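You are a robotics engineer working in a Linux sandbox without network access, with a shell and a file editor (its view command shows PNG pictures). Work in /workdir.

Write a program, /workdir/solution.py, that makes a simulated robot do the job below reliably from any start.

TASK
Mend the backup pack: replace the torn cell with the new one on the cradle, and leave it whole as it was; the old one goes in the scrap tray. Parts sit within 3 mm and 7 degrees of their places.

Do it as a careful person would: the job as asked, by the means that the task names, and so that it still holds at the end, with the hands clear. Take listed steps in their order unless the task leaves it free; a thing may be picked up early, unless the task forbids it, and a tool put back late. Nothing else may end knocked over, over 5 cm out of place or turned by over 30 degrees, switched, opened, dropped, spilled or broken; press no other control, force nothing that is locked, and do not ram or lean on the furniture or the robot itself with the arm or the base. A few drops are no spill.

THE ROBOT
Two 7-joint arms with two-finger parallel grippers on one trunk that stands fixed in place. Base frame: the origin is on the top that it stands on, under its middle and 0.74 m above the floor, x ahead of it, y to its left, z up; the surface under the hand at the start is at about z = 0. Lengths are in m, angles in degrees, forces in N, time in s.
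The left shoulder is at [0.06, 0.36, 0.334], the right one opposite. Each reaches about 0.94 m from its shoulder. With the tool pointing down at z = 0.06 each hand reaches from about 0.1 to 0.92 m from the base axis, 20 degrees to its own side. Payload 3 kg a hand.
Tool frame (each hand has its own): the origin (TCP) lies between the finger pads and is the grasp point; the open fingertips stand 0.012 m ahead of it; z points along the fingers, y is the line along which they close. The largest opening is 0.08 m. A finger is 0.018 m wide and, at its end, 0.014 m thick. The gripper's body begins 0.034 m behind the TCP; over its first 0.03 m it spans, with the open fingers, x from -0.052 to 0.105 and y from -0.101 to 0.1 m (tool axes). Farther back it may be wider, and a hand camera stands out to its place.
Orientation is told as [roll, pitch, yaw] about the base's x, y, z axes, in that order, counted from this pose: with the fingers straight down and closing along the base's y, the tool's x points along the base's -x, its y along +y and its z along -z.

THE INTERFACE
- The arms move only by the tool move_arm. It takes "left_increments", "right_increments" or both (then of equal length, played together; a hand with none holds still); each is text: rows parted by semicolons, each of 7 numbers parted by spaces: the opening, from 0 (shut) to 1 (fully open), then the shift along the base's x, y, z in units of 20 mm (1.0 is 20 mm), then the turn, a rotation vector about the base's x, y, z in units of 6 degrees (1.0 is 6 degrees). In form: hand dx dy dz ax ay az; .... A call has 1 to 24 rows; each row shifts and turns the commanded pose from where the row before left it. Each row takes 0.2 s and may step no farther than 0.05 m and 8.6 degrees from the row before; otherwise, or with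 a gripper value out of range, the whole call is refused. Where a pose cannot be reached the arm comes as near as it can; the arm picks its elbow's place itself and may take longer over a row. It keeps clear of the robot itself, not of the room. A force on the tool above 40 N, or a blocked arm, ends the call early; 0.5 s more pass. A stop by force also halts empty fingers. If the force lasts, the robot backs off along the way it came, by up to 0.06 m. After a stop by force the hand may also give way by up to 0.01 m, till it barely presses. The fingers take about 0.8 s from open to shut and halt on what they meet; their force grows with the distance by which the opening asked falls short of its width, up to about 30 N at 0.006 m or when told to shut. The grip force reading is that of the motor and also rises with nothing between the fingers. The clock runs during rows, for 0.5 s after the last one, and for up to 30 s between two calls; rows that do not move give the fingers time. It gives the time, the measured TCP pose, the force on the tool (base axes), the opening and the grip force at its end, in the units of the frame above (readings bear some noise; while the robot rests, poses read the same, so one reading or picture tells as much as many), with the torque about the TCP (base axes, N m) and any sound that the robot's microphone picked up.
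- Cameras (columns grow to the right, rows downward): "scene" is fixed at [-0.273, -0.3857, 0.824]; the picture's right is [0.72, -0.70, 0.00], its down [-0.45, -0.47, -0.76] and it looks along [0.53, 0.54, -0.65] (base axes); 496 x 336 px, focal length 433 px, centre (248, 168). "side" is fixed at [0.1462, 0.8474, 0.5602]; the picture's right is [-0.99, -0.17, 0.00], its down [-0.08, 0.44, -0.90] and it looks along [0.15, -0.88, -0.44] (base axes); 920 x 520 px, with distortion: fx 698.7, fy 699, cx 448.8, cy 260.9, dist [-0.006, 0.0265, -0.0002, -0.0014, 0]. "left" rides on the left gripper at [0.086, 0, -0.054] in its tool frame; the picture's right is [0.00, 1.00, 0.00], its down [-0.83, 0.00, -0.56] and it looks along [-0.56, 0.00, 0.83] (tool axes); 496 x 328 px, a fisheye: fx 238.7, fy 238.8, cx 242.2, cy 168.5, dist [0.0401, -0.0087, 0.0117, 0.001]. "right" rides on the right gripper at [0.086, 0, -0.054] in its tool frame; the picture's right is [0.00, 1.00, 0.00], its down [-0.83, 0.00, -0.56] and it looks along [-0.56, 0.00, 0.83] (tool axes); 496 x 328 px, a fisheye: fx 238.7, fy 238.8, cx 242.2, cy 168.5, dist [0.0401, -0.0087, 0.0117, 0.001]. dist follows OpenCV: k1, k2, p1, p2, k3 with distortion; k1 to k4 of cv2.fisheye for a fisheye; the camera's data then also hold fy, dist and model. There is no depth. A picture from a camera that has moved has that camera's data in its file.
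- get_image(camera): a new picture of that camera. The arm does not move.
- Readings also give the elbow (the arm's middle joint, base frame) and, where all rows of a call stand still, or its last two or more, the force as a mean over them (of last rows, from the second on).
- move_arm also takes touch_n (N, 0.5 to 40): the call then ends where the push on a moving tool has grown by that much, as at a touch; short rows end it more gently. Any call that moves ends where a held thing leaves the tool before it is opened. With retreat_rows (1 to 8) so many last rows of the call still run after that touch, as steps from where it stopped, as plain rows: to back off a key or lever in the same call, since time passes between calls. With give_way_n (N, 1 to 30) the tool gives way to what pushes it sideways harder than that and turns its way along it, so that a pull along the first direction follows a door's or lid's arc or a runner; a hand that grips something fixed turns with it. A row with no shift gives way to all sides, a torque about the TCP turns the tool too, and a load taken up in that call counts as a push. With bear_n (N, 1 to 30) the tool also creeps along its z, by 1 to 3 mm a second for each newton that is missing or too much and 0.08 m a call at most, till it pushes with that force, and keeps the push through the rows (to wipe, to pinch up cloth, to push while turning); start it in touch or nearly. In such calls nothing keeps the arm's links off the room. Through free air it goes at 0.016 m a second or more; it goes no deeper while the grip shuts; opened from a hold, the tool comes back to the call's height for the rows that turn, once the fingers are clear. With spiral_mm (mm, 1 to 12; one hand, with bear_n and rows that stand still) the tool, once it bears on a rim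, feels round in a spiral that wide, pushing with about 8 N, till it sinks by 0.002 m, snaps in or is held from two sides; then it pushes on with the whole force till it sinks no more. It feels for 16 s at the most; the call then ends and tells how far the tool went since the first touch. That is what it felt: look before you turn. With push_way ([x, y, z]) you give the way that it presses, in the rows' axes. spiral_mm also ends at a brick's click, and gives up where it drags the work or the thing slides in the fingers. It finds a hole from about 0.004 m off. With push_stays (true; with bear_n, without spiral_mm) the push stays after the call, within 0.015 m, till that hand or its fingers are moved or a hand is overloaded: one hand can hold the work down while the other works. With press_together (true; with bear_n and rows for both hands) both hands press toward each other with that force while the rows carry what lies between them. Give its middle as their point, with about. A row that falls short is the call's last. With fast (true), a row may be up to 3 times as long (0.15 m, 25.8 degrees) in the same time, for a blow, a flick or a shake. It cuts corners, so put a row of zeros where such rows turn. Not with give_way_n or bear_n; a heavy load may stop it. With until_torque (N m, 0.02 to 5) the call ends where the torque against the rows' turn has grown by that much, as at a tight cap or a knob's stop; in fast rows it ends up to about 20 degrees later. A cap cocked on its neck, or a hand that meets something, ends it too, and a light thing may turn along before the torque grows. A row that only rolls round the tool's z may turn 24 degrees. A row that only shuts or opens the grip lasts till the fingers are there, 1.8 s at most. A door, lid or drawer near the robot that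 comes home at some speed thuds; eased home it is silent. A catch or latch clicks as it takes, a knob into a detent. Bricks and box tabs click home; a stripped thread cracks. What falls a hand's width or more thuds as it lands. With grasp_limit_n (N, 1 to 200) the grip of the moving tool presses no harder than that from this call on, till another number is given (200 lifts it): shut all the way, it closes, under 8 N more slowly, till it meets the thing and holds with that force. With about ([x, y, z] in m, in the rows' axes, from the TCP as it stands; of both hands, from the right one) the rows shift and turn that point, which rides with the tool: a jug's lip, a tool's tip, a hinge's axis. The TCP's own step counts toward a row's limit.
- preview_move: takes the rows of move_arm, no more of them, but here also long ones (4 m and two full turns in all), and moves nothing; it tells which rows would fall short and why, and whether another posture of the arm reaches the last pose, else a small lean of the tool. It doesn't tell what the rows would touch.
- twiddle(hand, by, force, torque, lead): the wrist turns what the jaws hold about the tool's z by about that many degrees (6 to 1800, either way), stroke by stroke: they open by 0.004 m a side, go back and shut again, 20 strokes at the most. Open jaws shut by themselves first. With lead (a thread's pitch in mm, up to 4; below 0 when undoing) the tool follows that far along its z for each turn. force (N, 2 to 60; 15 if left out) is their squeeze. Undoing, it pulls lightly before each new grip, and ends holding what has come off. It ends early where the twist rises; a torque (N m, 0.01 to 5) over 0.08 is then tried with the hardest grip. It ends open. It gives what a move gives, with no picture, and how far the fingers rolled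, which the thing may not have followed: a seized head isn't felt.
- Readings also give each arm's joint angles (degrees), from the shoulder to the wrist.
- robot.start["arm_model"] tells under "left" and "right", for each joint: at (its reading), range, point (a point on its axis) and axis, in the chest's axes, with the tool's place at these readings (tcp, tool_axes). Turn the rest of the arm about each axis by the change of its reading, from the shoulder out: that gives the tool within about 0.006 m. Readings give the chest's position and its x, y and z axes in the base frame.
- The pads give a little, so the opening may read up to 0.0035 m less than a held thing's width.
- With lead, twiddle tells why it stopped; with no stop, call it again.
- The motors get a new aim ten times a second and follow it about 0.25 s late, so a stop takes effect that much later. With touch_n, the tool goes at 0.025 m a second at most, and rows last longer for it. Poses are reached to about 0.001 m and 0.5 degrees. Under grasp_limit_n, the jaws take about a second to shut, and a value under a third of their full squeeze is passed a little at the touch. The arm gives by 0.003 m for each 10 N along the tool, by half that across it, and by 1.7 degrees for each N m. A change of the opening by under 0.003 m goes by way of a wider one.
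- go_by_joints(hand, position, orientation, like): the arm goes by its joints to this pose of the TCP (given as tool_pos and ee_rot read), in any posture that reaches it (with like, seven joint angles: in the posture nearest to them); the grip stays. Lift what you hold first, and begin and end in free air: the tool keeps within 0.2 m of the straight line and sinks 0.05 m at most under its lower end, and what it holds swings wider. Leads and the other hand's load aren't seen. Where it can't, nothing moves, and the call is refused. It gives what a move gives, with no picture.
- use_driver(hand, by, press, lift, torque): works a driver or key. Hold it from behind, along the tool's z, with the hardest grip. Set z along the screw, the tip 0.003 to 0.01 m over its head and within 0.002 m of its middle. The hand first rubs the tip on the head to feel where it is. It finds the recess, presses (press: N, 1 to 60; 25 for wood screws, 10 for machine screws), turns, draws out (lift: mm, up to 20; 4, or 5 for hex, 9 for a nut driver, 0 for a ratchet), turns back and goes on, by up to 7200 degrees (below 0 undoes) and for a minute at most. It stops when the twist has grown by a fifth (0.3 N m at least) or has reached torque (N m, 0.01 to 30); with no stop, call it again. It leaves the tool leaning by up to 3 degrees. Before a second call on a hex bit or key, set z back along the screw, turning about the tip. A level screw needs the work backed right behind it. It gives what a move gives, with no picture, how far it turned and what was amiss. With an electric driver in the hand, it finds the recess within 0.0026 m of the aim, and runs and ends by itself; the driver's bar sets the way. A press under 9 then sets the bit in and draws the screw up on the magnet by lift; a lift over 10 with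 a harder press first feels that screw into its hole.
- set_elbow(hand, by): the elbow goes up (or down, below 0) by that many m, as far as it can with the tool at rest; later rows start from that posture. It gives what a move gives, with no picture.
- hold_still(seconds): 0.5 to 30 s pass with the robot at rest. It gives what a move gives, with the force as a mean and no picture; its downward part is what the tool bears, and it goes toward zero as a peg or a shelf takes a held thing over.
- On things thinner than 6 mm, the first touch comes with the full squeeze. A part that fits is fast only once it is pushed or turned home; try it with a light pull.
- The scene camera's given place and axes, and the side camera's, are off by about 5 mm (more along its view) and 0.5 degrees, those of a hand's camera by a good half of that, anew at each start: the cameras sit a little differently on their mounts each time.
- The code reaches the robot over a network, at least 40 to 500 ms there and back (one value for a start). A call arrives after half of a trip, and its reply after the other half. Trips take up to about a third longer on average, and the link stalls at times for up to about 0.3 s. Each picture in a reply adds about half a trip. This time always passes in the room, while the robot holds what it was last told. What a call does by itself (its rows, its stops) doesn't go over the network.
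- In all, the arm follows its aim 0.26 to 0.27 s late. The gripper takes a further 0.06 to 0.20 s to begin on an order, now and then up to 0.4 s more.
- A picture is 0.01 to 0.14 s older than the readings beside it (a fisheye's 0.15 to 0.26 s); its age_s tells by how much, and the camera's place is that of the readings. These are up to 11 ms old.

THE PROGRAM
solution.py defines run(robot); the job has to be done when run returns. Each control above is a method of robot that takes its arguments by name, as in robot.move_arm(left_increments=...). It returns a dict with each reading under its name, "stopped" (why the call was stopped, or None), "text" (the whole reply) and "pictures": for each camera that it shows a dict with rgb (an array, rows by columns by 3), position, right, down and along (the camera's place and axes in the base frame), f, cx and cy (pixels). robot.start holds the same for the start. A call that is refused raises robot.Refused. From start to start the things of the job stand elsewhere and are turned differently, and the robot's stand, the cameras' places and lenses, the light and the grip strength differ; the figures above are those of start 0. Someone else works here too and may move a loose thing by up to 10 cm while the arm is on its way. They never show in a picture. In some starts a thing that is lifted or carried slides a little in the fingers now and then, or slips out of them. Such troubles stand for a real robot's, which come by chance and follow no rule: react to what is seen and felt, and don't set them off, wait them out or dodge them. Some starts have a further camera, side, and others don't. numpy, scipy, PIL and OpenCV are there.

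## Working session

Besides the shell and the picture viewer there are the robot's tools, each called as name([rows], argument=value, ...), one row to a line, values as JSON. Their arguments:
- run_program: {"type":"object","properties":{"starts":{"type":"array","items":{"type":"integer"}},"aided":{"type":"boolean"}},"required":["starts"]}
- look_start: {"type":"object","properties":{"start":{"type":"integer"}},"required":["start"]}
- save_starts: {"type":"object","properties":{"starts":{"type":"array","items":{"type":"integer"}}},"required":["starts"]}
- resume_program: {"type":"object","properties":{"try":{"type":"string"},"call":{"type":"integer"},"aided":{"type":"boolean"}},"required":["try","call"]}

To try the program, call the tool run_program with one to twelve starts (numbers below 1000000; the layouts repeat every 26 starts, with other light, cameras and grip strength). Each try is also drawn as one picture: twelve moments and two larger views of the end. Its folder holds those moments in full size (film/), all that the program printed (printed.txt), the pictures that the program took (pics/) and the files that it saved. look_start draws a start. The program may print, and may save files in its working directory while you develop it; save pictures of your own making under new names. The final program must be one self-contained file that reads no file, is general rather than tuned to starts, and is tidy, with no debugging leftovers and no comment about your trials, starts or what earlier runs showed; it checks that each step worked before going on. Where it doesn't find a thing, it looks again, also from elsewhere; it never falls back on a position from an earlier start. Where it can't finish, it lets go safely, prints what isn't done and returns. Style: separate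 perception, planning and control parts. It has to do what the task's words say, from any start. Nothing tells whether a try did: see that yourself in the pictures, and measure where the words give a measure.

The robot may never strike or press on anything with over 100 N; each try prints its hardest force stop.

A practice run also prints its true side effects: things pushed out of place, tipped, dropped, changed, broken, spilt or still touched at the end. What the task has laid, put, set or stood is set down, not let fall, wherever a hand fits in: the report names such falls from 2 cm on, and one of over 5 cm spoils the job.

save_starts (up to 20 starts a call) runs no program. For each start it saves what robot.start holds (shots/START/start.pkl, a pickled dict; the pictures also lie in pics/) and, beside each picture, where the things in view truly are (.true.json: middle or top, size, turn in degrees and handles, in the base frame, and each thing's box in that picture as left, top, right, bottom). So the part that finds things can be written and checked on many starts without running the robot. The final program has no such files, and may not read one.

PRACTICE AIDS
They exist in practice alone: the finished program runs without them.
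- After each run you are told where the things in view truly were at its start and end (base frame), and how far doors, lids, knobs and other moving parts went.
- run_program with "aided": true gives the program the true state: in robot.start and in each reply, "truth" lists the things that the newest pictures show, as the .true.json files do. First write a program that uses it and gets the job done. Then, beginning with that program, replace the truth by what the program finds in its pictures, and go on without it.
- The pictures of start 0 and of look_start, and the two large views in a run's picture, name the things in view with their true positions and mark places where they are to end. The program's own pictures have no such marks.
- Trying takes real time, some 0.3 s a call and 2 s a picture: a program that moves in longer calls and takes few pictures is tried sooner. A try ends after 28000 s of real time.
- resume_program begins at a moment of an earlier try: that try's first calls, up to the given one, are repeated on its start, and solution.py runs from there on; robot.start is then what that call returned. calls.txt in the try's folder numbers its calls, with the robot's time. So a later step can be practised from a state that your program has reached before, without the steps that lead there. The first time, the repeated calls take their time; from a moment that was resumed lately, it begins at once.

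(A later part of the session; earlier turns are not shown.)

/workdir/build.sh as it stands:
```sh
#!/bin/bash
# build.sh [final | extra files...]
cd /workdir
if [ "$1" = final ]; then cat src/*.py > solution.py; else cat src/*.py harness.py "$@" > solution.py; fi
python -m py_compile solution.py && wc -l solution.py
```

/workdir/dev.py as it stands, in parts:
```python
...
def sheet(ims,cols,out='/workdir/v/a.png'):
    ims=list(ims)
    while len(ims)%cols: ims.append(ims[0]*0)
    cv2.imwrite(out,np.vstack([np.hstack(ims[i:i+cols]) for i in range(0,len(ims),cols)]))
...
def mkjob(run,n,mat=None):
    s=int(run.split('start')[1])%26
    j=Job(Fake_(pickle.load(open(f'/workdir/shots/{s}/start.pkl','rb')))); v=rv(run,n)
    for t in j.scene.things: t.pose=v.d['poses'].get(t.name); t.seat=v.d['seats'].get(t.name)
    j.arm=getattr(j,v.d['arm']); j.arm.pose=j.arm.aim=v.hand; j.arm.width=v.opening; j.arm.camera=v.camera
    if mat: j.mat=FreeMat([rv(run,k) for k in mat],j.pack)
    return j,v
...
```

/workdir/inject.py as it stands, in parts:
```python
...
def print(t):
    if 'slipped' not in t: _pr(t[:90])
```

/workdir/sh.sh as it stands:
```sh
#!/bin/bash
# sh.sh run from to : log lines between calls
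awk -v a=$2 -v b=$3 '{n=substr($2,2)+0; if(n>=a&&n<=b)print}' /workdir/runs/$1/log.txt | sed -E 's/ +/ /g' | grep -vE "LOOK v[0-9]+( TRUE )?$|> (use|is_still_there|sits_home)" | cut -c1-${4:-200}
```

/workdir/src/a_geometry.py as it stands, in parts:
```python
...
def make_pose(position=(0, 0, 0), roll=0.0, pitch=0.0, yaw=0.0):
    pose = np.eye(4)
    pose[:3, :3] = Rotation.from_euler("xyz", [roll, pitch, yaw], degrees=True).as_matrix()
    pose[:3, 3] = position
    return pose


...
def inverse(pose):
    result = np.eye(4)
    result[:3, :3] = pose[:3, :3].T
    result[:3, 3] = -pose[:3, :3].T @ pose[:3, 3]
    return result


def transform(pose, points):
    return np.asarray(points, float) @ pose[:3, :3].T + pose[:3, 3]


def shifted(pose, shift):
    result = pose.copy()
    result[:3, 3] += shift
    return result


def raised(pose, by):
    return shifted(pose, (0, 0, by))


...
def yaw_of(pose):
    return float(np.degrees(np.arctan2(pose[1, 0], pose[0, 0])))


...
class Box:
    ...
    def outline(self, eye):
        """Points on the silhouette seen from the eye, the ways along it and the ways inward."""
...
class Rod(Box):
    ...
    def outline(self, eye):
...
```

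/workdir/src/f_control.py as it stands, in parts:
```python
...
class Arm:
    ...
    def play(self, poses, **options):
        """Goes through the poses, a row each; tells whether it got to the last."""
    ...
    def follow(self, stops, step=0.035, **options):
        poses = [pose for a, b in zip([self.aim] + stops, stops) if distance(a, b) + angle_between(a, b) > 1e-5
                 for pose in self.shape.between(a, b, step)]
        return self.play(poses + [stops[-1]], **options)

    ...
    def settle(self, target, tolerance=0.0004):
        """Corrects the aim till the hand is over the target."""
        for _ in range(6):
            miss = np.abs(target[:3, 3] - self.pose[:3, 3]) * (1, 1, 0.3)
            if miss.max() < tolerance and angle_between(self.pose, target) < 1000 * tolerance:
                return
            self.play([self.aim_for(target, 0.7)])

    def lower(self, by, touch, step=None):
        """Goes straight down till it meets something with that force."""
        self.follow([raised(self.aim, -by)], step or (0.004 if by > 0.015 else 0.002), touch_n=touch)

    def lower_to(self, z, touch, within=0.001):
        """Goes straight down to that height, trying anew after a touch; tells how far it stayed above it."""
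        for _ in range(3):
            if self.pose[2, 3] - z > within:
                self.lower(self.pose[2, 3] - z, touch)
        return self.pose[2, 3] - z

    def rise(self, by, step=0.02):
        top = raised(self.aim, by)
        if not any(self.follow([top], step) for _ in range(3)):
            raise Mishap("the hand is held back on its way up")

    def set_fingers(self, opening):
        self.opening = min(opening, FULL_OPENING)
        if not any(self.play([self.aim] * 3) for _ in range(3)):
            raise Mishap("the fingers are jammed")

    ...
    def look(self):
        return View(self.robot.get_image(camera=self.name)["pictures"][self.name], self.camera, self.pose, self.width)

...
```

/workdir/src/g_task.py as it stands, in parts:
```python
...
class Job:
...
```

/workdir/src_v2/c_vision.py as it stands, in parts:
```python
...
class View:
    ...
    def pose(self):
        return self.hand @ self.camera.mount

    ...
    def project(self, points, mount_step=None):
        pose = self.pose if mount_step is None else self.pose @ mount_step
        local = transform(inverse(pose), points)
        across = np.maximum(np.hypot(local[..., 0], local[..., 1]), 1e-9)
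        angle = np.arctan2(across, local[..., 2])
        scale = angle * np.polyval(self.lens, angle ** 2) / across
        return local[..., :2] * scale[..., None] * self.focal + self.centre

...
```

run_program(starts=[8,34,104,106,111,113,121,127], aided=true)

```text
start 8: the program ran to its end; ended at 760 s after 460 calls; force stops 0; side effects: none; picture: runs/016_start8/film.png
truly, at the start (base frame, m): cell middle [0.197, 0.249, 0.017], turned -106.0 degrees; pack lid middle [0.348, 0.02, 0.049], turned -90.0 degrees; scrap top [0.303, -0.2, 0.004], turned -90.0 degrees; pack leaflet middle [0.521, -0.007, 0.133], turned -89.0 degrees
truly, at the end (base frame, m): cell middle [0.348, 0.068, 0.017], turned -90.0 degrees; cell middle [0.348, 0.036, 0.017], turned -90.0 degrees; cell middle [0.197, 0.249, 0.017], turned -106.0 degrees; cell middle [0.348, -0.028, 0.017], turned -90.0 degrees; cell clip middle [0.269, 0.096, 0.006], turned -89.0 degrees; cell clip middle [0.298, 0.227, 0.006], turned -93.0 degrees; protection board middle [0.355, 0.241, 0.009], turned -90.0 degrees; pack lid middle [0.189, 0.04, 0.035], turned -89.0 degrees; torn cell middle [0.348, 0.004, 0.017], turned -90.0 degrees; scrap top [0.303, -0.2, 0.004], turned -90.0 degrees; cradle middle [0.197, 0.25, 0.008], turned -106.0 degrees; pack leaflet middle [0.521, -0.007, 0.133], turned -89.0 degrees
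Trying again: the fingers didn't close on the far clip.
Trying again: the fingers met something on their way to the far clip.
Trying again: the fingers didn't close on the far clip.
Trying again: the fingers met something on their way to the far clip.
Trying again: the fingers met something on their way to the far clip.
Trying again: the fingers met something on their way to the far clip.
Trying again: the fingers met something on their way to the far clip.
Trying again: the fingers met something on their way to the far clip.
Trying again: the fingers met something on their way to the far clip.
Trying again: the fingers met something on their way to the far clip.
Trying again: the fingers met something on their way to the far clip.
Trying again: the fingers met something on their way to the far clip.
Stopped: the fingers met something on their way to the far clip. Not done: take off the fa

start 34: the program ran to its end; ended at 643 s after 495 calls; force stops 0; side effects: pk torn was dropped, not set down; torn cell was let fall 5 cm into its place; picture: runs/016_start34/film.png
truly, at the start (base frame, m): cell middle [0.196, 0.249, 0.017], turned -106.0 degrees; pack lid middle [0.348, 0.02, 0.049], turned -90.0 degrees; scrap top [0.303, -0.2, 0.004], turned -90.0 degrees; pack leaflet middle [0.521, -0.007, 0.133], turned -89.0 degrees; cradle middle [0.197, 0.25, 0.008], turned -106.0 degrees; scrap tray middle [0.303, -0.2, 0.013], turned -90.0 degrees; suction cup middle [0.288, 0.583, 0.018], turned -90.0 degrees
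truly, at the end (base frame, m): cell middle [0.348, 0.004, 0.017], turned -90.0 degrees; pack lid middle [0.348, 0.02, 0.049], turned -90.0 degrees; torn cell middle [0.318, -0.2, 0.013], turned -75.0 degrees; scrap top [0.303, -0.2, 0.004], turned -90.0 degrees; pack leaflet middle [0.521, -0.007, 0.133], turned -89.0 degrees; scrap tray middle [0.303, -0.2, 0.013], turned -90.0 degrees; cradle middle [0.197, 0.25, 0.008], turned -106.0 degrees
The new cell is in, the pack is closed and the torn cell lies in the scrap tray.

start 104: the program ran to its end; ended at 960 s after 649 calls; force stops 0; side effects: none; picture: runs/016_start104/film.png
truly, at the start (base frame, m): cell middle [0.157, 0.165, 0.017], turned -99.0 degrees; pack lid middle [0.298, 0.02, 0.049], turned -90.0 degrees; scrap top [0.253, -0.2, 0.004], turned -90.0 degrees; pack leaflet middle [0.537, 0.116, 0.133], turned -97.0 degrees; thumb nut middle [0.433, -0.44, 0.007], turned -90.0 degrees
truly, at the end (base frame, m): cell middle [0.298, 0.068, 0.017], turned -90.0 degrees; cell middle [0.299, 0.036, 0.017], turned -90.0 degrees; cell middle [0.297, 0.004, 0.017], turned -90.0 degrees; cell middle [0.299, -0.027, 0.017], turned -90.0 degrees; cell clip middle [0.369, -0.18, 0.006], turned -88.0 degrees; cell clip middle [0.391, -0.129, 0.006], turned -90.0 degrees; protection board middle [0.189, 0.02, 0.009], turned -90.0 degrees; pack lid middle [0.326, 0.261, 0.035], turned -90.0 degrees; torn cell middle [0.252, -0.2, 0.013], turned -89.0 degrees; scrap top [0.253, -0.2, 0.004], turned -90.0 degrees; scrap tray middle [0.253, -0.2, 0.013], turned -90.0 degrees; pack leaflet middle [0.537, 0.116, 0.133], turned -97.0 degrees; module cell middle [0.253, -0.438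, 0.037], turned 51.0 degrees
Trying again: the fingers met something on their way to the far clip.
Trying again: the fingers met something on their way to the far clip.
Trying again: the fingers met something on their way to the far clip.
Trying again: the fingers met something on their way to the far clip.
Trying again: the fingers met something on their way to the far clip.
Trying again: the fingers met something on their way to the far clip.
Trying again: the fingers met something on their way to the far clip.
Trying again: the fingers met something on their way to the far clip.
Trying again: the fingers met something on their way to the far clip.
Trying again: the fingers met something on their way to the far clip.
Trying again: the fingers met something on their way to the far clip.
Stopped: the fingers met something on their way to the far clip. Not done: fit the far cli

start 106: the program ran to its end; ended at 920 s after 591 calls; force stops 0; side effects: none; picture: runs/016_start106/film.png
truly, at the start (base frame, m): cell middle [0.113, 0.163, 0.017], turned -117.0 degrees; pack lid middle [0.298, 0.02, 0.049], turned -90.0 degrees; scrap top [0.253, -0.2, 0.004], turned -90.0 degrees; pack leaflet middle [0.513, 0.118, 0.133], turned -98.0 degrees; scrap tray middle [0.253, -0.2, 0.013], turned -90.0 degrees
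truly, at the end (base frame, m): cell middle [0.298, 0.068, 0.017], turned -90.0 degrees; cell middle [0.299, 0.036, 0.017], turned -90.0 degrees; cell middle [0.209, 0.094, 0.011], turned 111.0 degrees; cell middle [0.298, -0.029, 0.017], turned -90.0 degrees; cell clip middle [0.384, -0.199, 0.006], turned -90.0 degrees; cell clip middle [0.445, -0.22, 0.006], turned -90.0 degrees; protection board middle [0.193, 0.047, 0.009], turned -88.0 degrees; pack lid middle [0.296, 0.26, 0.035], turned -90.0 degrees; torn cell middle [0.251, -0.201, 0.013], turned -90.0 degrees; scrap top [0.253, -0.2, 0.004], turned -90.0 degrees; cradle middle [0.113, 0.163, 0.008], turned -117.0 degrees; pack leaflet middle [0.513, 0.118, 0.133], turned -98.0 degrees; scrap tray middle [0.253, -0.2, 0.013], turned -90.0 degrees
Trying again: the fingers met something on their way to the new cell.
Trying again: the fingers met something on their way to the new cell.
Trying again: the fingers met something on their way to the new cell.
Trying again: the fingers met something on their way to the new cell.
Trying again: the fingers met something on their way to the new cell.
Trying again: the fingers met something on their way to the new cell.
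Trying again: the fingers met something on their way to the new cell.
Trying again: the fingers met something on their way to the new cell.
Trying again: the fingers met something on their way to the new cell.
Trying again: the fingers met something on their way to the new cell.
Trying again: the fingers met something on their way to the new cell.
Stopped: the fingers met something on their way to the new cell. Not done: fit the new cel

start 111: the program ran to its end; ended at 846 s after 562 calls; force stops 0; side effects: none; picture: runs/016_start111/film.png
truly, at the start (base frame, m): cell middle [0.17, 0.187, 0.017], turned -67.0 degrees; pack lid middle [0.348, 0.07, 0.049], turned -90.0 degrees; scrap top [0.303, -0.15, 0.004], turned -90.0 degrees; pack leaflet middle [0.568, 0.107, 0.133], turned -99.0 degrees; thumb nut middle [0.483, -0.39, 0.007], turned -90.0 degrees; suction cup middle [0.288, 0.633, 0.018], turned -90.0 degrees; scrap tray middle [0.303, -0.15, 0.013], turned -90.0 degrees; thumb nut middle [0.483, -0.455, 0.007], turned -90.0 degrees; lower holder middle [0.408, -0.425, 0.043], turned -90.0 degrees
truly, at the end (base frame, m): cell middle [0.348, 0.118, 0.017], turned -90.0 degrees; cell middle [0.348, 0.087, 0.017], turned -90.0 degrees; cell middle [0.269, 0.059, 0.01], turned 145.0 degrees; cell middle [0.347, 0.022, 0.017], turned -90.0 degrees; cell clip middle [0.175, 0.041, 0.006], turned -90.0 degrees; cell clip middle [0.4, -0.179, 0.006], turned -90.0 degrees; protection board middle [0.227, 0.058, 0.009], turned -94.0 degrees; pack lid middle [0.339, 0.3, 0.035], turned -90.0 degrees; torn cell middle [0.303, -0.148, 0.013], turned 45.0 degrees; scrap top [0.303, -0.15, 0.004], turned -90.0 degrees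; cradle middle [0.17, 0.187, 0.008], turned -67.0 degrees; pack leaflet middle [0.568, 0.107, 0.133], turned -99.0 degrees; scrap tray middle [0.303, -0.15, 0.013], turned -90.0 degrees
Trying again: the fingers met something on their way to the new cell.
Trying again: the fingers met something on their way to the new cell.
Trying again: the fingers met something on their way to the new cell.
Trying again: the fingers met something on their way to the new cell.
Trying again: the fingers met something on their way to the new cell.
Trying again: the fingers met something on their way to the new cell.
Trying again: the fingers met something on their way to the new cell.
Trying again: the fingers met something on their way to the new cell.
Trying again: the fingers met something on their way to the new cell.
Trying again: the fingers met something on their way to the new cell.
Trying again: the fingers met something on their way to the new cell.
Stopped: the fingers met something on their way to the new cell. Not done: fit the new cel

start 113: the program ran to its end; ended at 809 s after 618 calls; force stops 0; side effects: none; picture: runs/016_start113/film.png
truly, at the start (base frame, m): cell middle [0.164, 0.233, 0.017], turned -67.0 degrees; pack lid middle [0.298, 0.07, 0.049], turned -90.0 degrees; scrap top [0.253, -0.15, 0.004], turned -90.0 degrees; pack leaflet middle [0.538, -0.051, 0.133], turned -102.0 degrees; scrap tray middle [0.253, -0.15, 0.013], turned -90.0 degrees
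truly, at the end (base frame, m): cell middle [0.297, 0.054, 0.017], turned 90.0 degrees; cell middle [0.298, 0.022, 0.017], turned -90.0 degrees; cell clip middle [0.32, 0.07, 0.032], turned -90.0 degrees; protection board middle [0.298, 0.07, 0.05], turned -90.0 degrees; pack lid middle [0.298, 0.07, 0.049], turned -90.0 degrees; torn cell middle [0.252, -0.147, 0.013], turned 45.0 degrees; scrap top [0.253, -0.151, 0.004], turned -90.0 degrees; pack leaflet middle [0.538, -0.051, 0.133], turned -102.0 degrees; cradle middle [0.163, 0.233, 0.008], turned -68.0 degrees; scrap tray middle [0.253, -0.151, 0.013], turned -90.0 degrees
The new cell is in, the pack is closed and the torn cell lies in the scrap tray.

start 121: the program ran to its end; ended at 769 s after 495 calls; force stops 0; side effects: none; picture: runs/016_start121/film.png
truly, at the start (base frame, m): cell middle [0.095, 0.12, 0.017], turned -112.0 degrees; pack lid middle [0.248, -0.03, 0.049], turned -90.0 degrees; scrap top [0.203, -0.25, 0.004], turned -90.0 degrees; pack leaflet middle [0.438, 0.058, 0.133], turned -94.0 degrees; thumb nut middle [0.383, -0.49, 0.007], turned -90.0 degrees; thumb nut middle [0.383, -0.555, 0.007], turned -90.0 degrees
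truly, at the end (base frame, m): cell middle [0.248, 0.018, 0.017], turned -90.0 degrees; cell middle [0.248, -0.014, 0.017], turned -90.0 degrees; cell middle [0.095, 0.12, 0.017], turned -112.0 degrees; cell middle [0.248, -0.078, 0.017], turned -90.0 degrees; cell clip middle [0.226, -0.03, 0.032], turned -90.0 degrees; cell clip middle [0.27, -0.03, 0.032], turned -90.0 degrees; protection board middle [0.324, -0.121, 0.016], turned -94.0 degrees; pack lid middle [0.25, 0.2, 0.035], turned -90.0 degrees; torn cell middle [0.248, -0.046, 0.017], turned -90.0 degrees; scrap top [0.203, -0.25, 0.004], turned -90.0 degrees; pack leaflet middle [0.438, 0.058, 0.133], turned -94.0 degrees
Trying again: the board is nowhere to be seen.
Trying again: the board is nowhere to be seen.
Trying again: the board is nowhere to be seen.
Trying again: the board is nowhere to be seen.
Trying again: the board is nowhere to be seen.
Trying again: the board is nowhere to be seen.
Trying again: the board is nowhere to be seen.
Trying again: the board is nowhere to be seen.
Trying again: the board is nowhere to be seen.
Trying again: the board is nowhere to be seen.
Trying again: the board is nowhere to be seen.
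Stopped: the board is nowhere to be seen. Not done: take off the board; take off the near

start 127: the program ran to its end; ended at 1954 s after 1809 calls; force stops 0; side effects: none; picture: runs/016_start127/film.png
truly, at the start (base frame, m): cell middle [0.211, 0.077, 0.017], turned -104.0 degrees; pack lid middle [0.348, -0.03, 0.049], turned -90.0 degrees; scrap top [0.303, -0.25, 0.004], turned -90.0 degrees; pack leaflet middle [0.552, -0.127, 0.133], turned -89.0 degrees; scrap tray middle [0.303, -0.25, 0.013], turned -90.0 degrees; thumb nut middle [0.483, -0.49, 0.007], turned -90.0 degrees; module cell middle [0.303, -0.488, 0.037], turned 51.0 degrees
truly, at the end (base frame, m): cell middle [0.348, 0.018, 0.017], turned -90.0 degrees; cell middle [0.349, -0.014, 0.017], turned -90.0 degrees; cell middle [0.347, -0.047, 0.017], turned -90.0 degrees; cell middle [0.347, -0.078, 0.017], turned -90.0 degrees; cell clip middle [0.266, -0.059, 0.006], turned -90.0 degrees; cell clip middle [0.37, -0.03, 0.032], turned -90.0 degrees; pack lid middle [0.432, 0.199, 0.035], turned -90.0 degrees; torn cell middle [0.305, -0.249, 0.013], turned -90.0 degrees; scrap top [0.303, -0.25, 0.004], turned -90.0 degrees; cradle middle [0.21, 0.077, 0.008], turned -104.0 degrees; scrap tray middle [0.303, -0.25, 0.013], turned -90.0 degrees; pack leaflet middle [0.552, -0.127, 0.133], turned -89.0 degrees
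Trying again: the near clip doesn't go home.
Trying again: the near clip doesn't go home.
Trying again: the near clip doesn't go home.
Trying again: the near clip doesn't go home.
Trying again: the near clip doesn't go home.
Trying again: the near clip doesn't go home.
Trying again: the near clip doesn't go home.
Trying again: the near clip doesn't go home.
Trying again: the near clip doesn't go home.
Trying again: the near clip doesn't go home.
Trying again: the near clip doesn't go home.
Trying again: the near clip doesn't go home.
Stopped: the near clip doesn't go home. Not done: fit the near clip; fit the board; fit th
```

```bash
cd /workdir && for s in 8 104 106 111; do n=$(grep -m1 "fingers met\|didn't close" runs/016_start$s/log.txt | awk '{print substr($2,2)}'); echo "== $s"; ./sh.sh 016_start$s $((n-13)) $n 400 | grep -E "search_anyhow|choose_grip|T p|LOOK" | sed -E 's/\(far clip, .*\) ->/ ->/; s/\(new cell, .*\) ->/ ->/; s/anyhow.* ->/anyhow ->/' | cut -c1-150; done; grep DROP runs/016_start127/log.txt | tail -1; grep -m3 -A3 "DROP board" runs/016_start121/log.txt | cut -c1-150; grep -m4 "fit.*board.*None" runs/016_start121/log.txt; grep "LOOK\|sits_home(" runs/016_start113/log.txt | grep -A1 "sits_home(new"; grep -m1 -B3 "push_home -> False" runs/016_start127/log.txt | cut -c1-130;  grep "measure_hold.*near clip" runs/016_start127/log.txt | sed -n 7,8p | cut -c1-130
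```

```text
== 8
 367.4 #223 = search_anyhow -> [298.6 220.5 21.4|18.7 0.5 90.3]
 367.4 #224 = choose_grip -> (hold[0.0 0.0 0.0|0.0 0.0 0.0],0.026)
 373.9 #228 LOOK v38 TRUE cell clip [0.295, 0.221, 0.006] y-90.0 t0
 380.4 #231 . r n7 T p[297.3, 222.0, 21.2] r[18.7, 0.8, 89.7] F[0.6, 0.6, 0.6] w26.4 s-11 
== 104
 602.8 #420 = search_anyhow -> [391.2 -129.0 13.3|0.0 0.0 89.9]
 602.8 #421 = choose_grip -> (hold[0.0 0.0 0.0|0.0 0.0 0.0],0.017)
 614.6 #426 LOOK v63 TRUE cell clip [0.391, -0.129, 0.006] y-90.0 t90
 621.6 #431 . r n7 T p[391.4, -128.6, 23.3] r[0.2, 0.0, 90.1] F[-0.1, 0.5, 0.9] w16.3 s3 ** stopped in row 6 (right hand): TOUCH
 622.9 #432 . r n7 T p[390.9, -128.3, 23.4] r[0.2, 0.0, 90.2] F[0.4, 0.7, -0.5] w16.3 s4 ** stopped in row 4 (right hand): TOUCH
 624.3 #433 . r n7 T p[391.2, -128.3, 23.4] r[0.2, 0.0, 90.1] F[0.6, -0.4, 0.3] w16.4 s4 ** stopped in row 4 (right hand): TOUCH
== 106
 514.6 #350 = search_anyhow -> [207.0 88.8 9.1|0.0 0.0 -160.4] cpu 2.6
 514.6 #351 = choose_grip -> (hold[0.0 0.0 -8.0|0.0 0.0 0.0],0.032)
 526.8 #356 LOOK v52 TRUE cell [0.208, 0.089, 0.011] y110.0 t90
 533.3 #360 . r n7 T p[205.8, 88.0, 21.4] r[0.0, -0.2, -160.1] F[-1.4, 0.2, 0.0] w31.8 s4 ** stopped in row 7 (right hand): TOUCH
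 534.8 #361 . r n4 T p[205.9, 88.2, 21.3] r[-0.3, -0.1, -160.0] F[0.9, 0.0, 0.6] w31.4 s4 ** stopped in row 4 (right hand): TOUCH
 536.2 #362 . r n4 T p[205.9, 88.8, 21.2] r[-0.5, -0.1, -160.0] F[0.8, -0.6, 1.1] w31.4 s4 ** stopped in row 4 (right hand): TOUCH
== 111
 485.7 #335 LOOK v46 TRUE cell [0.269, 0.059, 0.01] y145.0 t92
 494.9 #343 . r n7 T p[269.0, 60.3, 33.2] r[-0.2, 0.1, 143.8] F[-0.2, -0.5, 0.3] w69.8 s-7 ** stopped in row 4 (right hand): TOUCH
 496.0 #344 . r n6 T p[269.0, 60.8, 33.1] r[-0.3, 0.1, 143.9] F[0.4, 0.4, 0.4] w70.2 s-7 ** stopped in row 2 (right hand): TOUCH
 497.2 #345 . r n5 T p[269.1, 61.1, 32.8] r[-0.4, 0.2, 143.9] F[1.2, 0.7, 1.2] w70.3 s-7 ** stopped in row 3 (right hand): TOUCH
 232.6 #156   ** DROP near clip from [322.6 -33.7 88.0|0.1 1.1 90.1]
 178.3 #111   ** DROP board from [298.2 -107.1 231.5|0.3 -0.2 79.6]
 179.7 #112   . r n2  p[298.4, -106.2, 233.4] r[0.1, -0.1, 79.7] F[0.5, 0.2, 0.2] w35.4 s3 ** heard: thud
 181.2 #113   . r n4  p[298.7, -105.8, 253.8] r[0.1, -0.1, 79.7] F[0.3, -0.2, -0.2] w0.1 s3 
 181.2 #113   !! Mishap in park: the board slipped out of the fingers
 189.0 #121     fit (v19,v20) board n=32 None share 0.08 like 0.50
 199.2 #129     fit (v21,v22) board n=32 None share 0.02 like 0.50
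 213.1 #137     fit (v23,v24) board n=32 None share 0.16 like 0.41
 218.9 #141     fit (v25) board n=32 None share 0.25 like 0.50
 615.7 #458   > sits_home(new cell)
 617.7 #460    LOOK v70 TRUE cell [0.297, 0.054, 0.017] y90.0 t90
 482.1 #347    . l n1  p[328.3, -30.4, 47.0] r[0.2, 0.2, -90.1] F[-1.4, 2.8, 19.8] w10.2 s1 
 482.9 #348    . l n1  p[328.4, -30.5, 46.9] r[0.3, 0.2, -90.1] F[-1.0, 3.1, 22.1] w10.2 s1 
 483.8 #349    . l n1  p[328.5, -30.7, 46.9] r[0.3, 0.2, -90.1] F[-1.6, 4.0, 26.8] w10.2 s0 
 483.8 #349   = push_home -> False
 485.5 #351   = measure_hold(v55, near clip, [1.1 -0.3 0.0|0.2 0.5 -179.8]) -> [1.0 -0.3 0.1|0.2 0.6 -179.7]
 501.6 #368   = measure_hold(v56, near clip, [1.0 -0.3 0.1|0.2 0.6 -179.7]) -> [1.0 -0.3 0.2|0.3 0.4 -179.6]
```

```bash
cd /workdir && cat >> dev.py <<'E'
def crop(run,n,name,sc=2,box=(600,400),wires=True):
    j,v=mkjob(run,n); t=[t for t in j.scene.things if t.name==name][0]
    im=cv2.resize(np.clip((v.raw[:,:,::-1]/255)**.75*255,0,255).astype(np.uint8),None,fx=sc,fy=sc,interpolation=cv2.INTER_CUBIC)
    if wires:
        for p in (v.project(transform(t.pose,t.body.outline(transform(inverse(t.pose),v.eye))[0]))+.5)*sc-.5: cv2.circle(im,tuple(p.round().astype(int)),1,(255,0,255),-1)
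    c=(v.project(transform(t.pose,t.body.centre))+.5)*sc
    im=np.ascontiguousarray(cv2.getRectSubPix(im,box,tuple(float(round(x))+.5 for x in c))[::-1,::-1]); cv2.putText(im,f'{run} v{n}',(5,16),0,.5,(0,0,255),2); return im
E
python - <<'E'
from dev import *
sheet([crop('016_start8',38,'far clip'),crop('016_start104',63,'far clip'),crop('016_start106',52,'new cell'),crop('016_start111',46,'new cell'),crop('016_start121',21,'board'),crop('016_start113',70,'new cell',wires=False),crop('016_start127',51,'near clip',wires=False),crop('016_start127',55,'near clip',1.3,wires=False),crop('016_start127',21,'near clip',1.3,wires=False)],3)
E
grep "LOOK v\(2[1-9]\|5[0-5]\) " runs/016_start127/log.txt | cut -c1-110
```

```text
 195.0 #130   LOOK v21 TRUE protection board [0.347, -0.03, 0.097] y-90.0 t0
 202.5 #135    LOOK v22 TRUE protection board [0.265, 0.218, 0.058] y-90.0 t0
 218.9 #145    LOOK v23 TRUE cell clip [0.326, -0.03, 0.032] y-90.0 t0
 230.0 #153   LOOK v24 TRUE cell clip [0.325, -0.031, 0.078] y-90.0 t0
 240.8 #162   LOOK v25 TRUE 
 244.0 #166   LOOK v26 TRUE 
 252.8 #172    LOOK v27 TRUE 
 264.3 #181   LOOK v28 TRUE 
 267.5 #185    LOOK v29 TRUE 
 450.1 #318    LOOK v50 TRUE cell clip [0.37, -0.03, 0.032] y-90.0 t0
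 453.6 #323    LOOK v51 TRUE cell clip [0.266, -0.064, 0.006] y-90.0 t90
 463.6 #330   LOOK v52 TRUE cell clip [0.264, -0.065, 0.053] y-89.0 t90
 466.7 #334   LOOK v53 TRUE cell clip [0.326, -0.031, 0.093] y-90.0 t90
 471.6 #337   LOOK v54 TRUE cell clip [0.325, -0.029, 0.047] y-91.0 t91
 485.5 #351   LOOK v55 TRUE cell clip [0.327, -0.03, 0.045] y-90.0 t90
```

View /workdir/v/a.png

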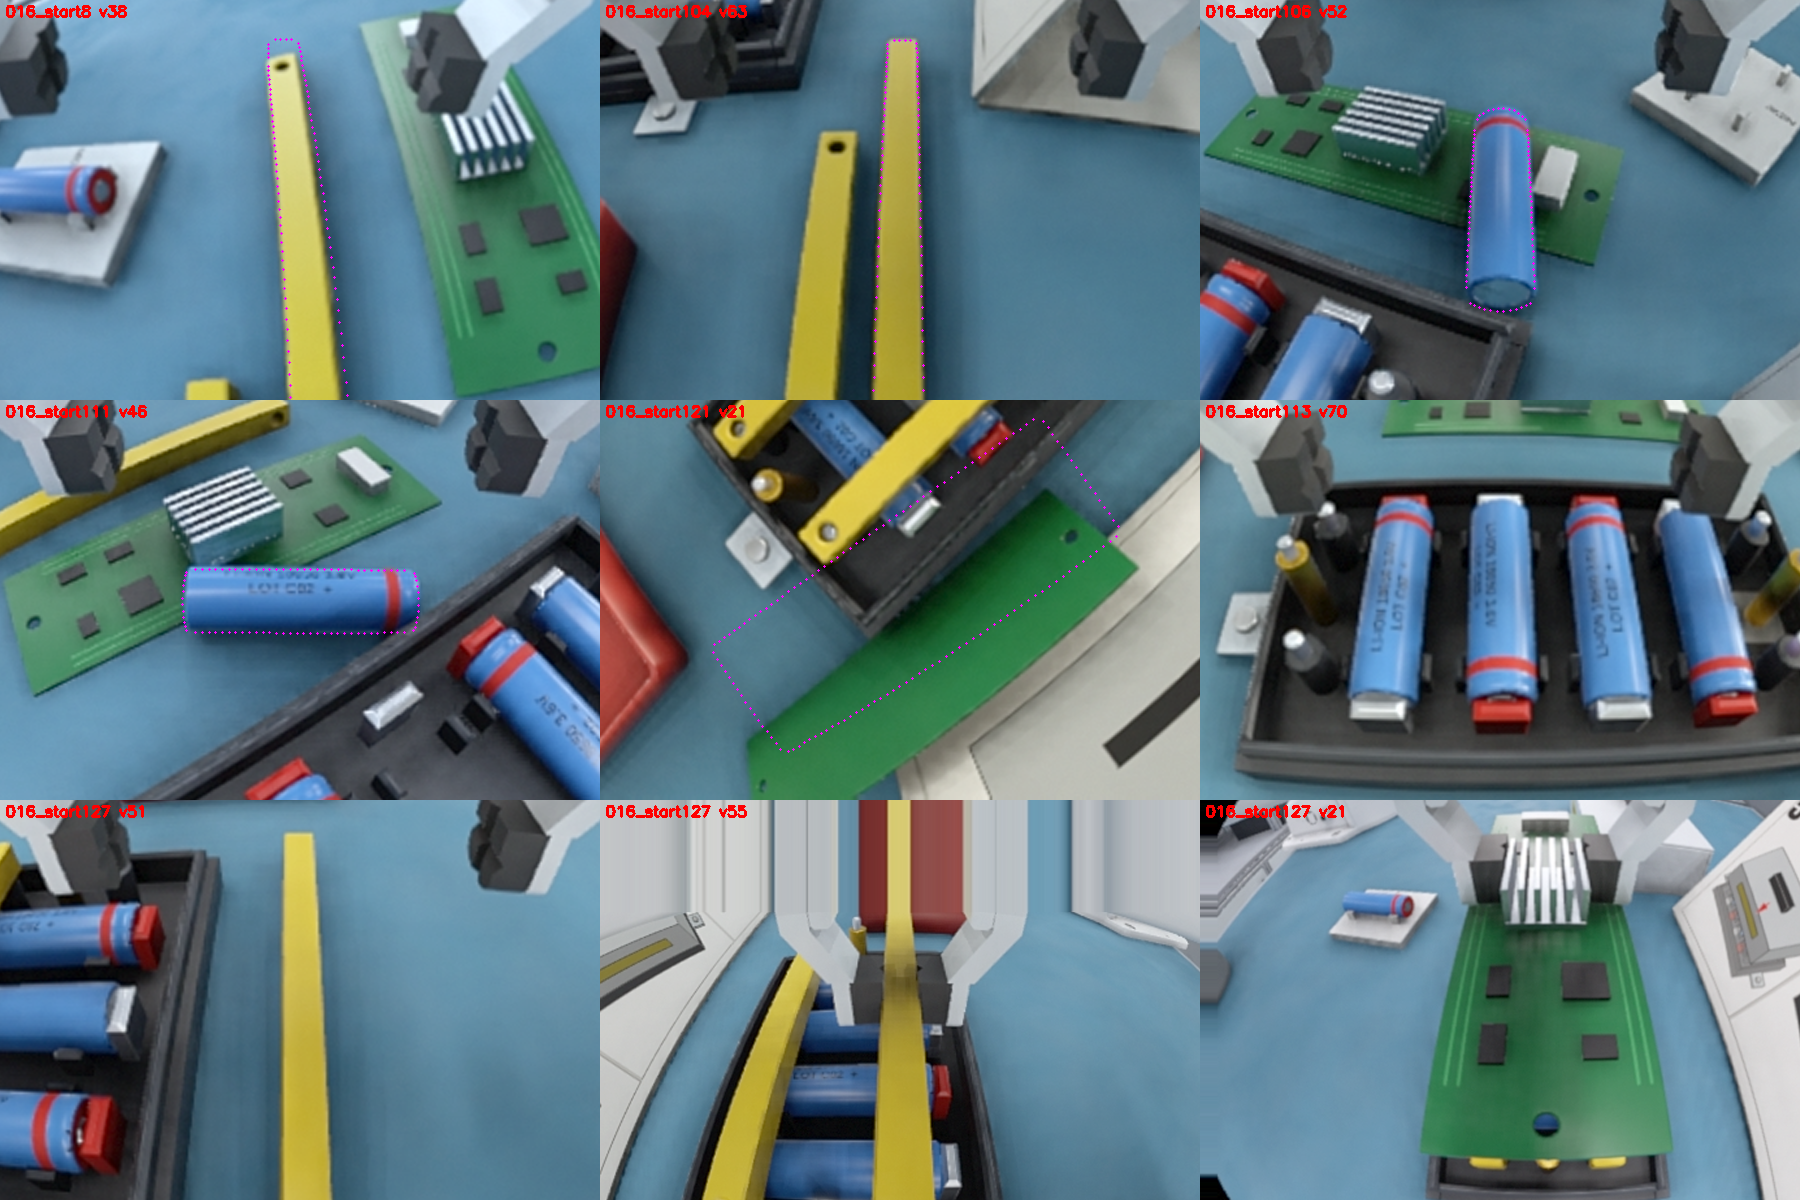

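```bash
cd /workdir && ./sh.sh 016_start127 322 326 120; cat > probe3.py <<'E'

def _run(robot):
    j=Job(robot); a=j.left if j.left.pose[2,3]<.2 else j.right
    def true(name):
        a.look(); ts=[t for t in robot.last['truth'] if t['name']==name]; t=min(ts,key=lambda t:np.linalg.norm(np.array(t['centre'][:2])-a.pose[:2,3])); print('v%d'%(_S['n']-1),t['centre'],t['yaw'],t['tilt']); return np.array(t['centre'])
    y=yaw_of(a.pose)
    for h0,ang,sg in ((.003,35,-1),(.003,35,-1),(.003,35,-1),(.001,40,1),(.005,30,1),(.003,45,-1)):
        c=true('cell clip'); hand=make_pose((c[0]+sg*.004,c[1],.012+h0),yaw=y)
        a.set_fingers(.026); a.follow([raised(hand,.02)]); a.settle(raised(hand,.02),.0008); a.lower_to(hand[2,3],10)
        a.follow([shifted(a.aim,.026*np.array([sg*np.cos(np.radians(ang)),0,np.sin(np.radians(ang))]))],step=.003); a.rise(.04); a.set_fingers(.08)
    for d in ((0,.03,0),(.02,0,0)):
        c=true('cell clip'); hand=make_pose((c[0],c[1],.023),yaw=y)
        a.set_fingers(0); a.follow([raised(hand,.008)]); a.lower(.014,3); a.play([raised(a.aim,-.0015)]); print(a.force); a.follow([shifted(a.aim,d)],step=.004); print(a.force); a.rise(.04); a.set_fingers(.08)
    true('cell clip')
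E
./build.sh probe3.py
```

```text
 453.6 #322 . l n2 p[266.7, -61.4, 64.6] r[0.0, -0.1, -90.1] F[-0.1, -0.8, 0.4] w79.6 s-1 
 453.6 #323 LOOK v51 TRUE cell clip [0.266, -0.064, 0.006] y-90.0 t90
 453.6 #323 fit (v51) near clip n=1 [265.5 -64.0 13.3|0.0 0.0 90.6] share 0.94 like 1.00
 453.6 #323 = is_still_there -> True
 455.7 #324 . l n3 p[266.4, -61.4, 64.7] r[0.0, -0.2, -90.1] F[0.0, 0.9, -0.5] w26.1 s-1 
 457.0 #325 . l n3 p[265.7, -64.3, 34.8] r[0.2, 0.3, -89.2] F[-0.4, -0.5, 0.5] w26.1 s0 
 459.0 #326 . l n7 T p[265.4, -62.5, 12.6] r[0.2, 0.2, -89.2] F[-0.7, -0.8, 0.6] w26.1 s1 
1667 solution.py
```

resume_program(try="016_start127", call=323, aided=true)

```text
start 127: the program ran to its end; ended at 549 s after 65 calls; force stops 1, the hardest at 40 N; side effects: none; picture: runs/017_start127/film.png
truly, at the start (base frame, m): cell middle [0.211, 0.077, 0.017], turned -104.0 degrees; pack lid middle [0.348, -0.03, 0.049], turned -90.0 degrees; scrap top [0.303, -0.25, 0.004], turned -90.0 degrees; pack leaflet middle [0.552, -0.127, 0.133], turned -89.0 degrees; scrap tray middle [0.303, -0.25, 0.013], turned -90.0 degrees; thumb nut middle [0.483, -0.49, 0.007], turned -90.0 degrees; module cell middle [0.303, -0.488, 0.037], turned 51.0 degrees
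truly, at the end (base frame, m): cell middle [0.348, 0.018, 0.017], turned -90.0 degrees; cell middle [0.349, -0.014, 0.017], turned -90.0 degrees; cell middle [0.347, -0.047, 0.017], turned -90.0 degrees; cell middle [0.347, -0.078, 0.017], turned -90.0 degrees; cell clip middle [0.264, -0.041, 0.006], turned -95.0 degrees; cell clip middle [0.37, -0.03, 0.032], turned -90.0 degrees; pack lid middle [0.432, 0.199, 0.035], turned -90.0 degrees; torn cell middle [0.305, -0.249, 0.013], turned -90.0 degrees; scrap top [0.303, -0.25, 0.004], turned -90.0 degrees; cradle middle [0.21, 0.077, 0.008], turned -104.0 degrees; scrap tray middle [0.303, -0.25, 0.013], turned -90.0 degrees; pack leaflet middle [0.552, -0.127, 0.133], turned -89.0 degrees; module cell middle [0.263, -0.488, 0.037], turned -90.0 degrees
v0 [0.266, -0.064, 0.006] -90.0 90
v1 [0.253, -0.064, 0.006] -91.0 90
v2 [0.246, -0.064, 0.006] -90.0 90
v3 [0.234, -0.064, 0.006] -90.0 90
v4 [0.244, -0.064, 0.006] -90.0 90
v5 [0.252, -0.064, 0.006] -90.0 90
v6 [0.246, -0.064, 0.006] -90.0 90
[-0.2  1.6  5.3]
[ 0.1 -0.9  5.3]
v7 [0.247, -0.039, 0.006] -90.0 90
[-1.3  0.7  2.4]
[-0.2 -0.5  3. ]
v8 [0.264, -0.041, 0.006] -95.0 90
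```

```bash
cd /workdir && ls && wc -l src/*.py && cat build.sh && cat ed.py
```

```text
__pycache__
build.sh
crop.py
dev.py
e1.py
e2.py
e3.py
e4.py
e5.py
e6.py
e7.py
e8.py
e9.py
ed.py
ev.sh
harness.py
inject.py
lg.sh
lst.py
m.py
mont.py
pics
pl.sh
probe1.py
probe2.py
probe3.py
runs
sh.sh
shots
solution.py
src
src_v1
src_v2
start0
t1.py
t10.py
t11.py
t12.py
t13.py
t14.py
t2.py
t3.py
t4.py
t5.py
t6.py
t7.py
t8.py
t9.py
t_col.py
v
xlib.py
  223 src/a_geometry.py
  121 src/b_things.py
  209 src/c_vision.py
  178 src/d_search.py
  236 src/e_planning.py
  144 src/f_control.py
  464 src/g_task.py
 1575 total
#!/bin/bash
# build.sh [final | extra files...]
cd /workdir
if [ "$1" = final ]; then cat src/*.py > solution.py; else cat src/*.py harness.py "$@" > solution.py; fi
python -m py_compile solution.py && wc -l solution.py
import re
def sub(f,a,b,n=1):
    p='/workdir/src/'+[x for x in __import__('os').listdir('/workdir/src') if x.startswith(f)][0] if len(f)==1 else f
    s=open(p).read(); assert s.count(a)>=1,('missing',f,a[:60]); assert n==0 or s.count(a)==n,('count',s.count(a),a[:60]); open(p,'w').write(s.replace(a,b))
def block(f,start,end,new):
    p='/workdir/src/'+[x for x in __import__('os').listdir('/workdir/src') if x.startswith(f)][0] if len(f)==1 else f
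    s=open(p).read(); assert s.count(start)==1,('start',s.count(start),start); i=s.index(start); j=len(s) if end is None else s.index(end,i+1); open(p,'w').write(s[:i]+new+s[j:])
```

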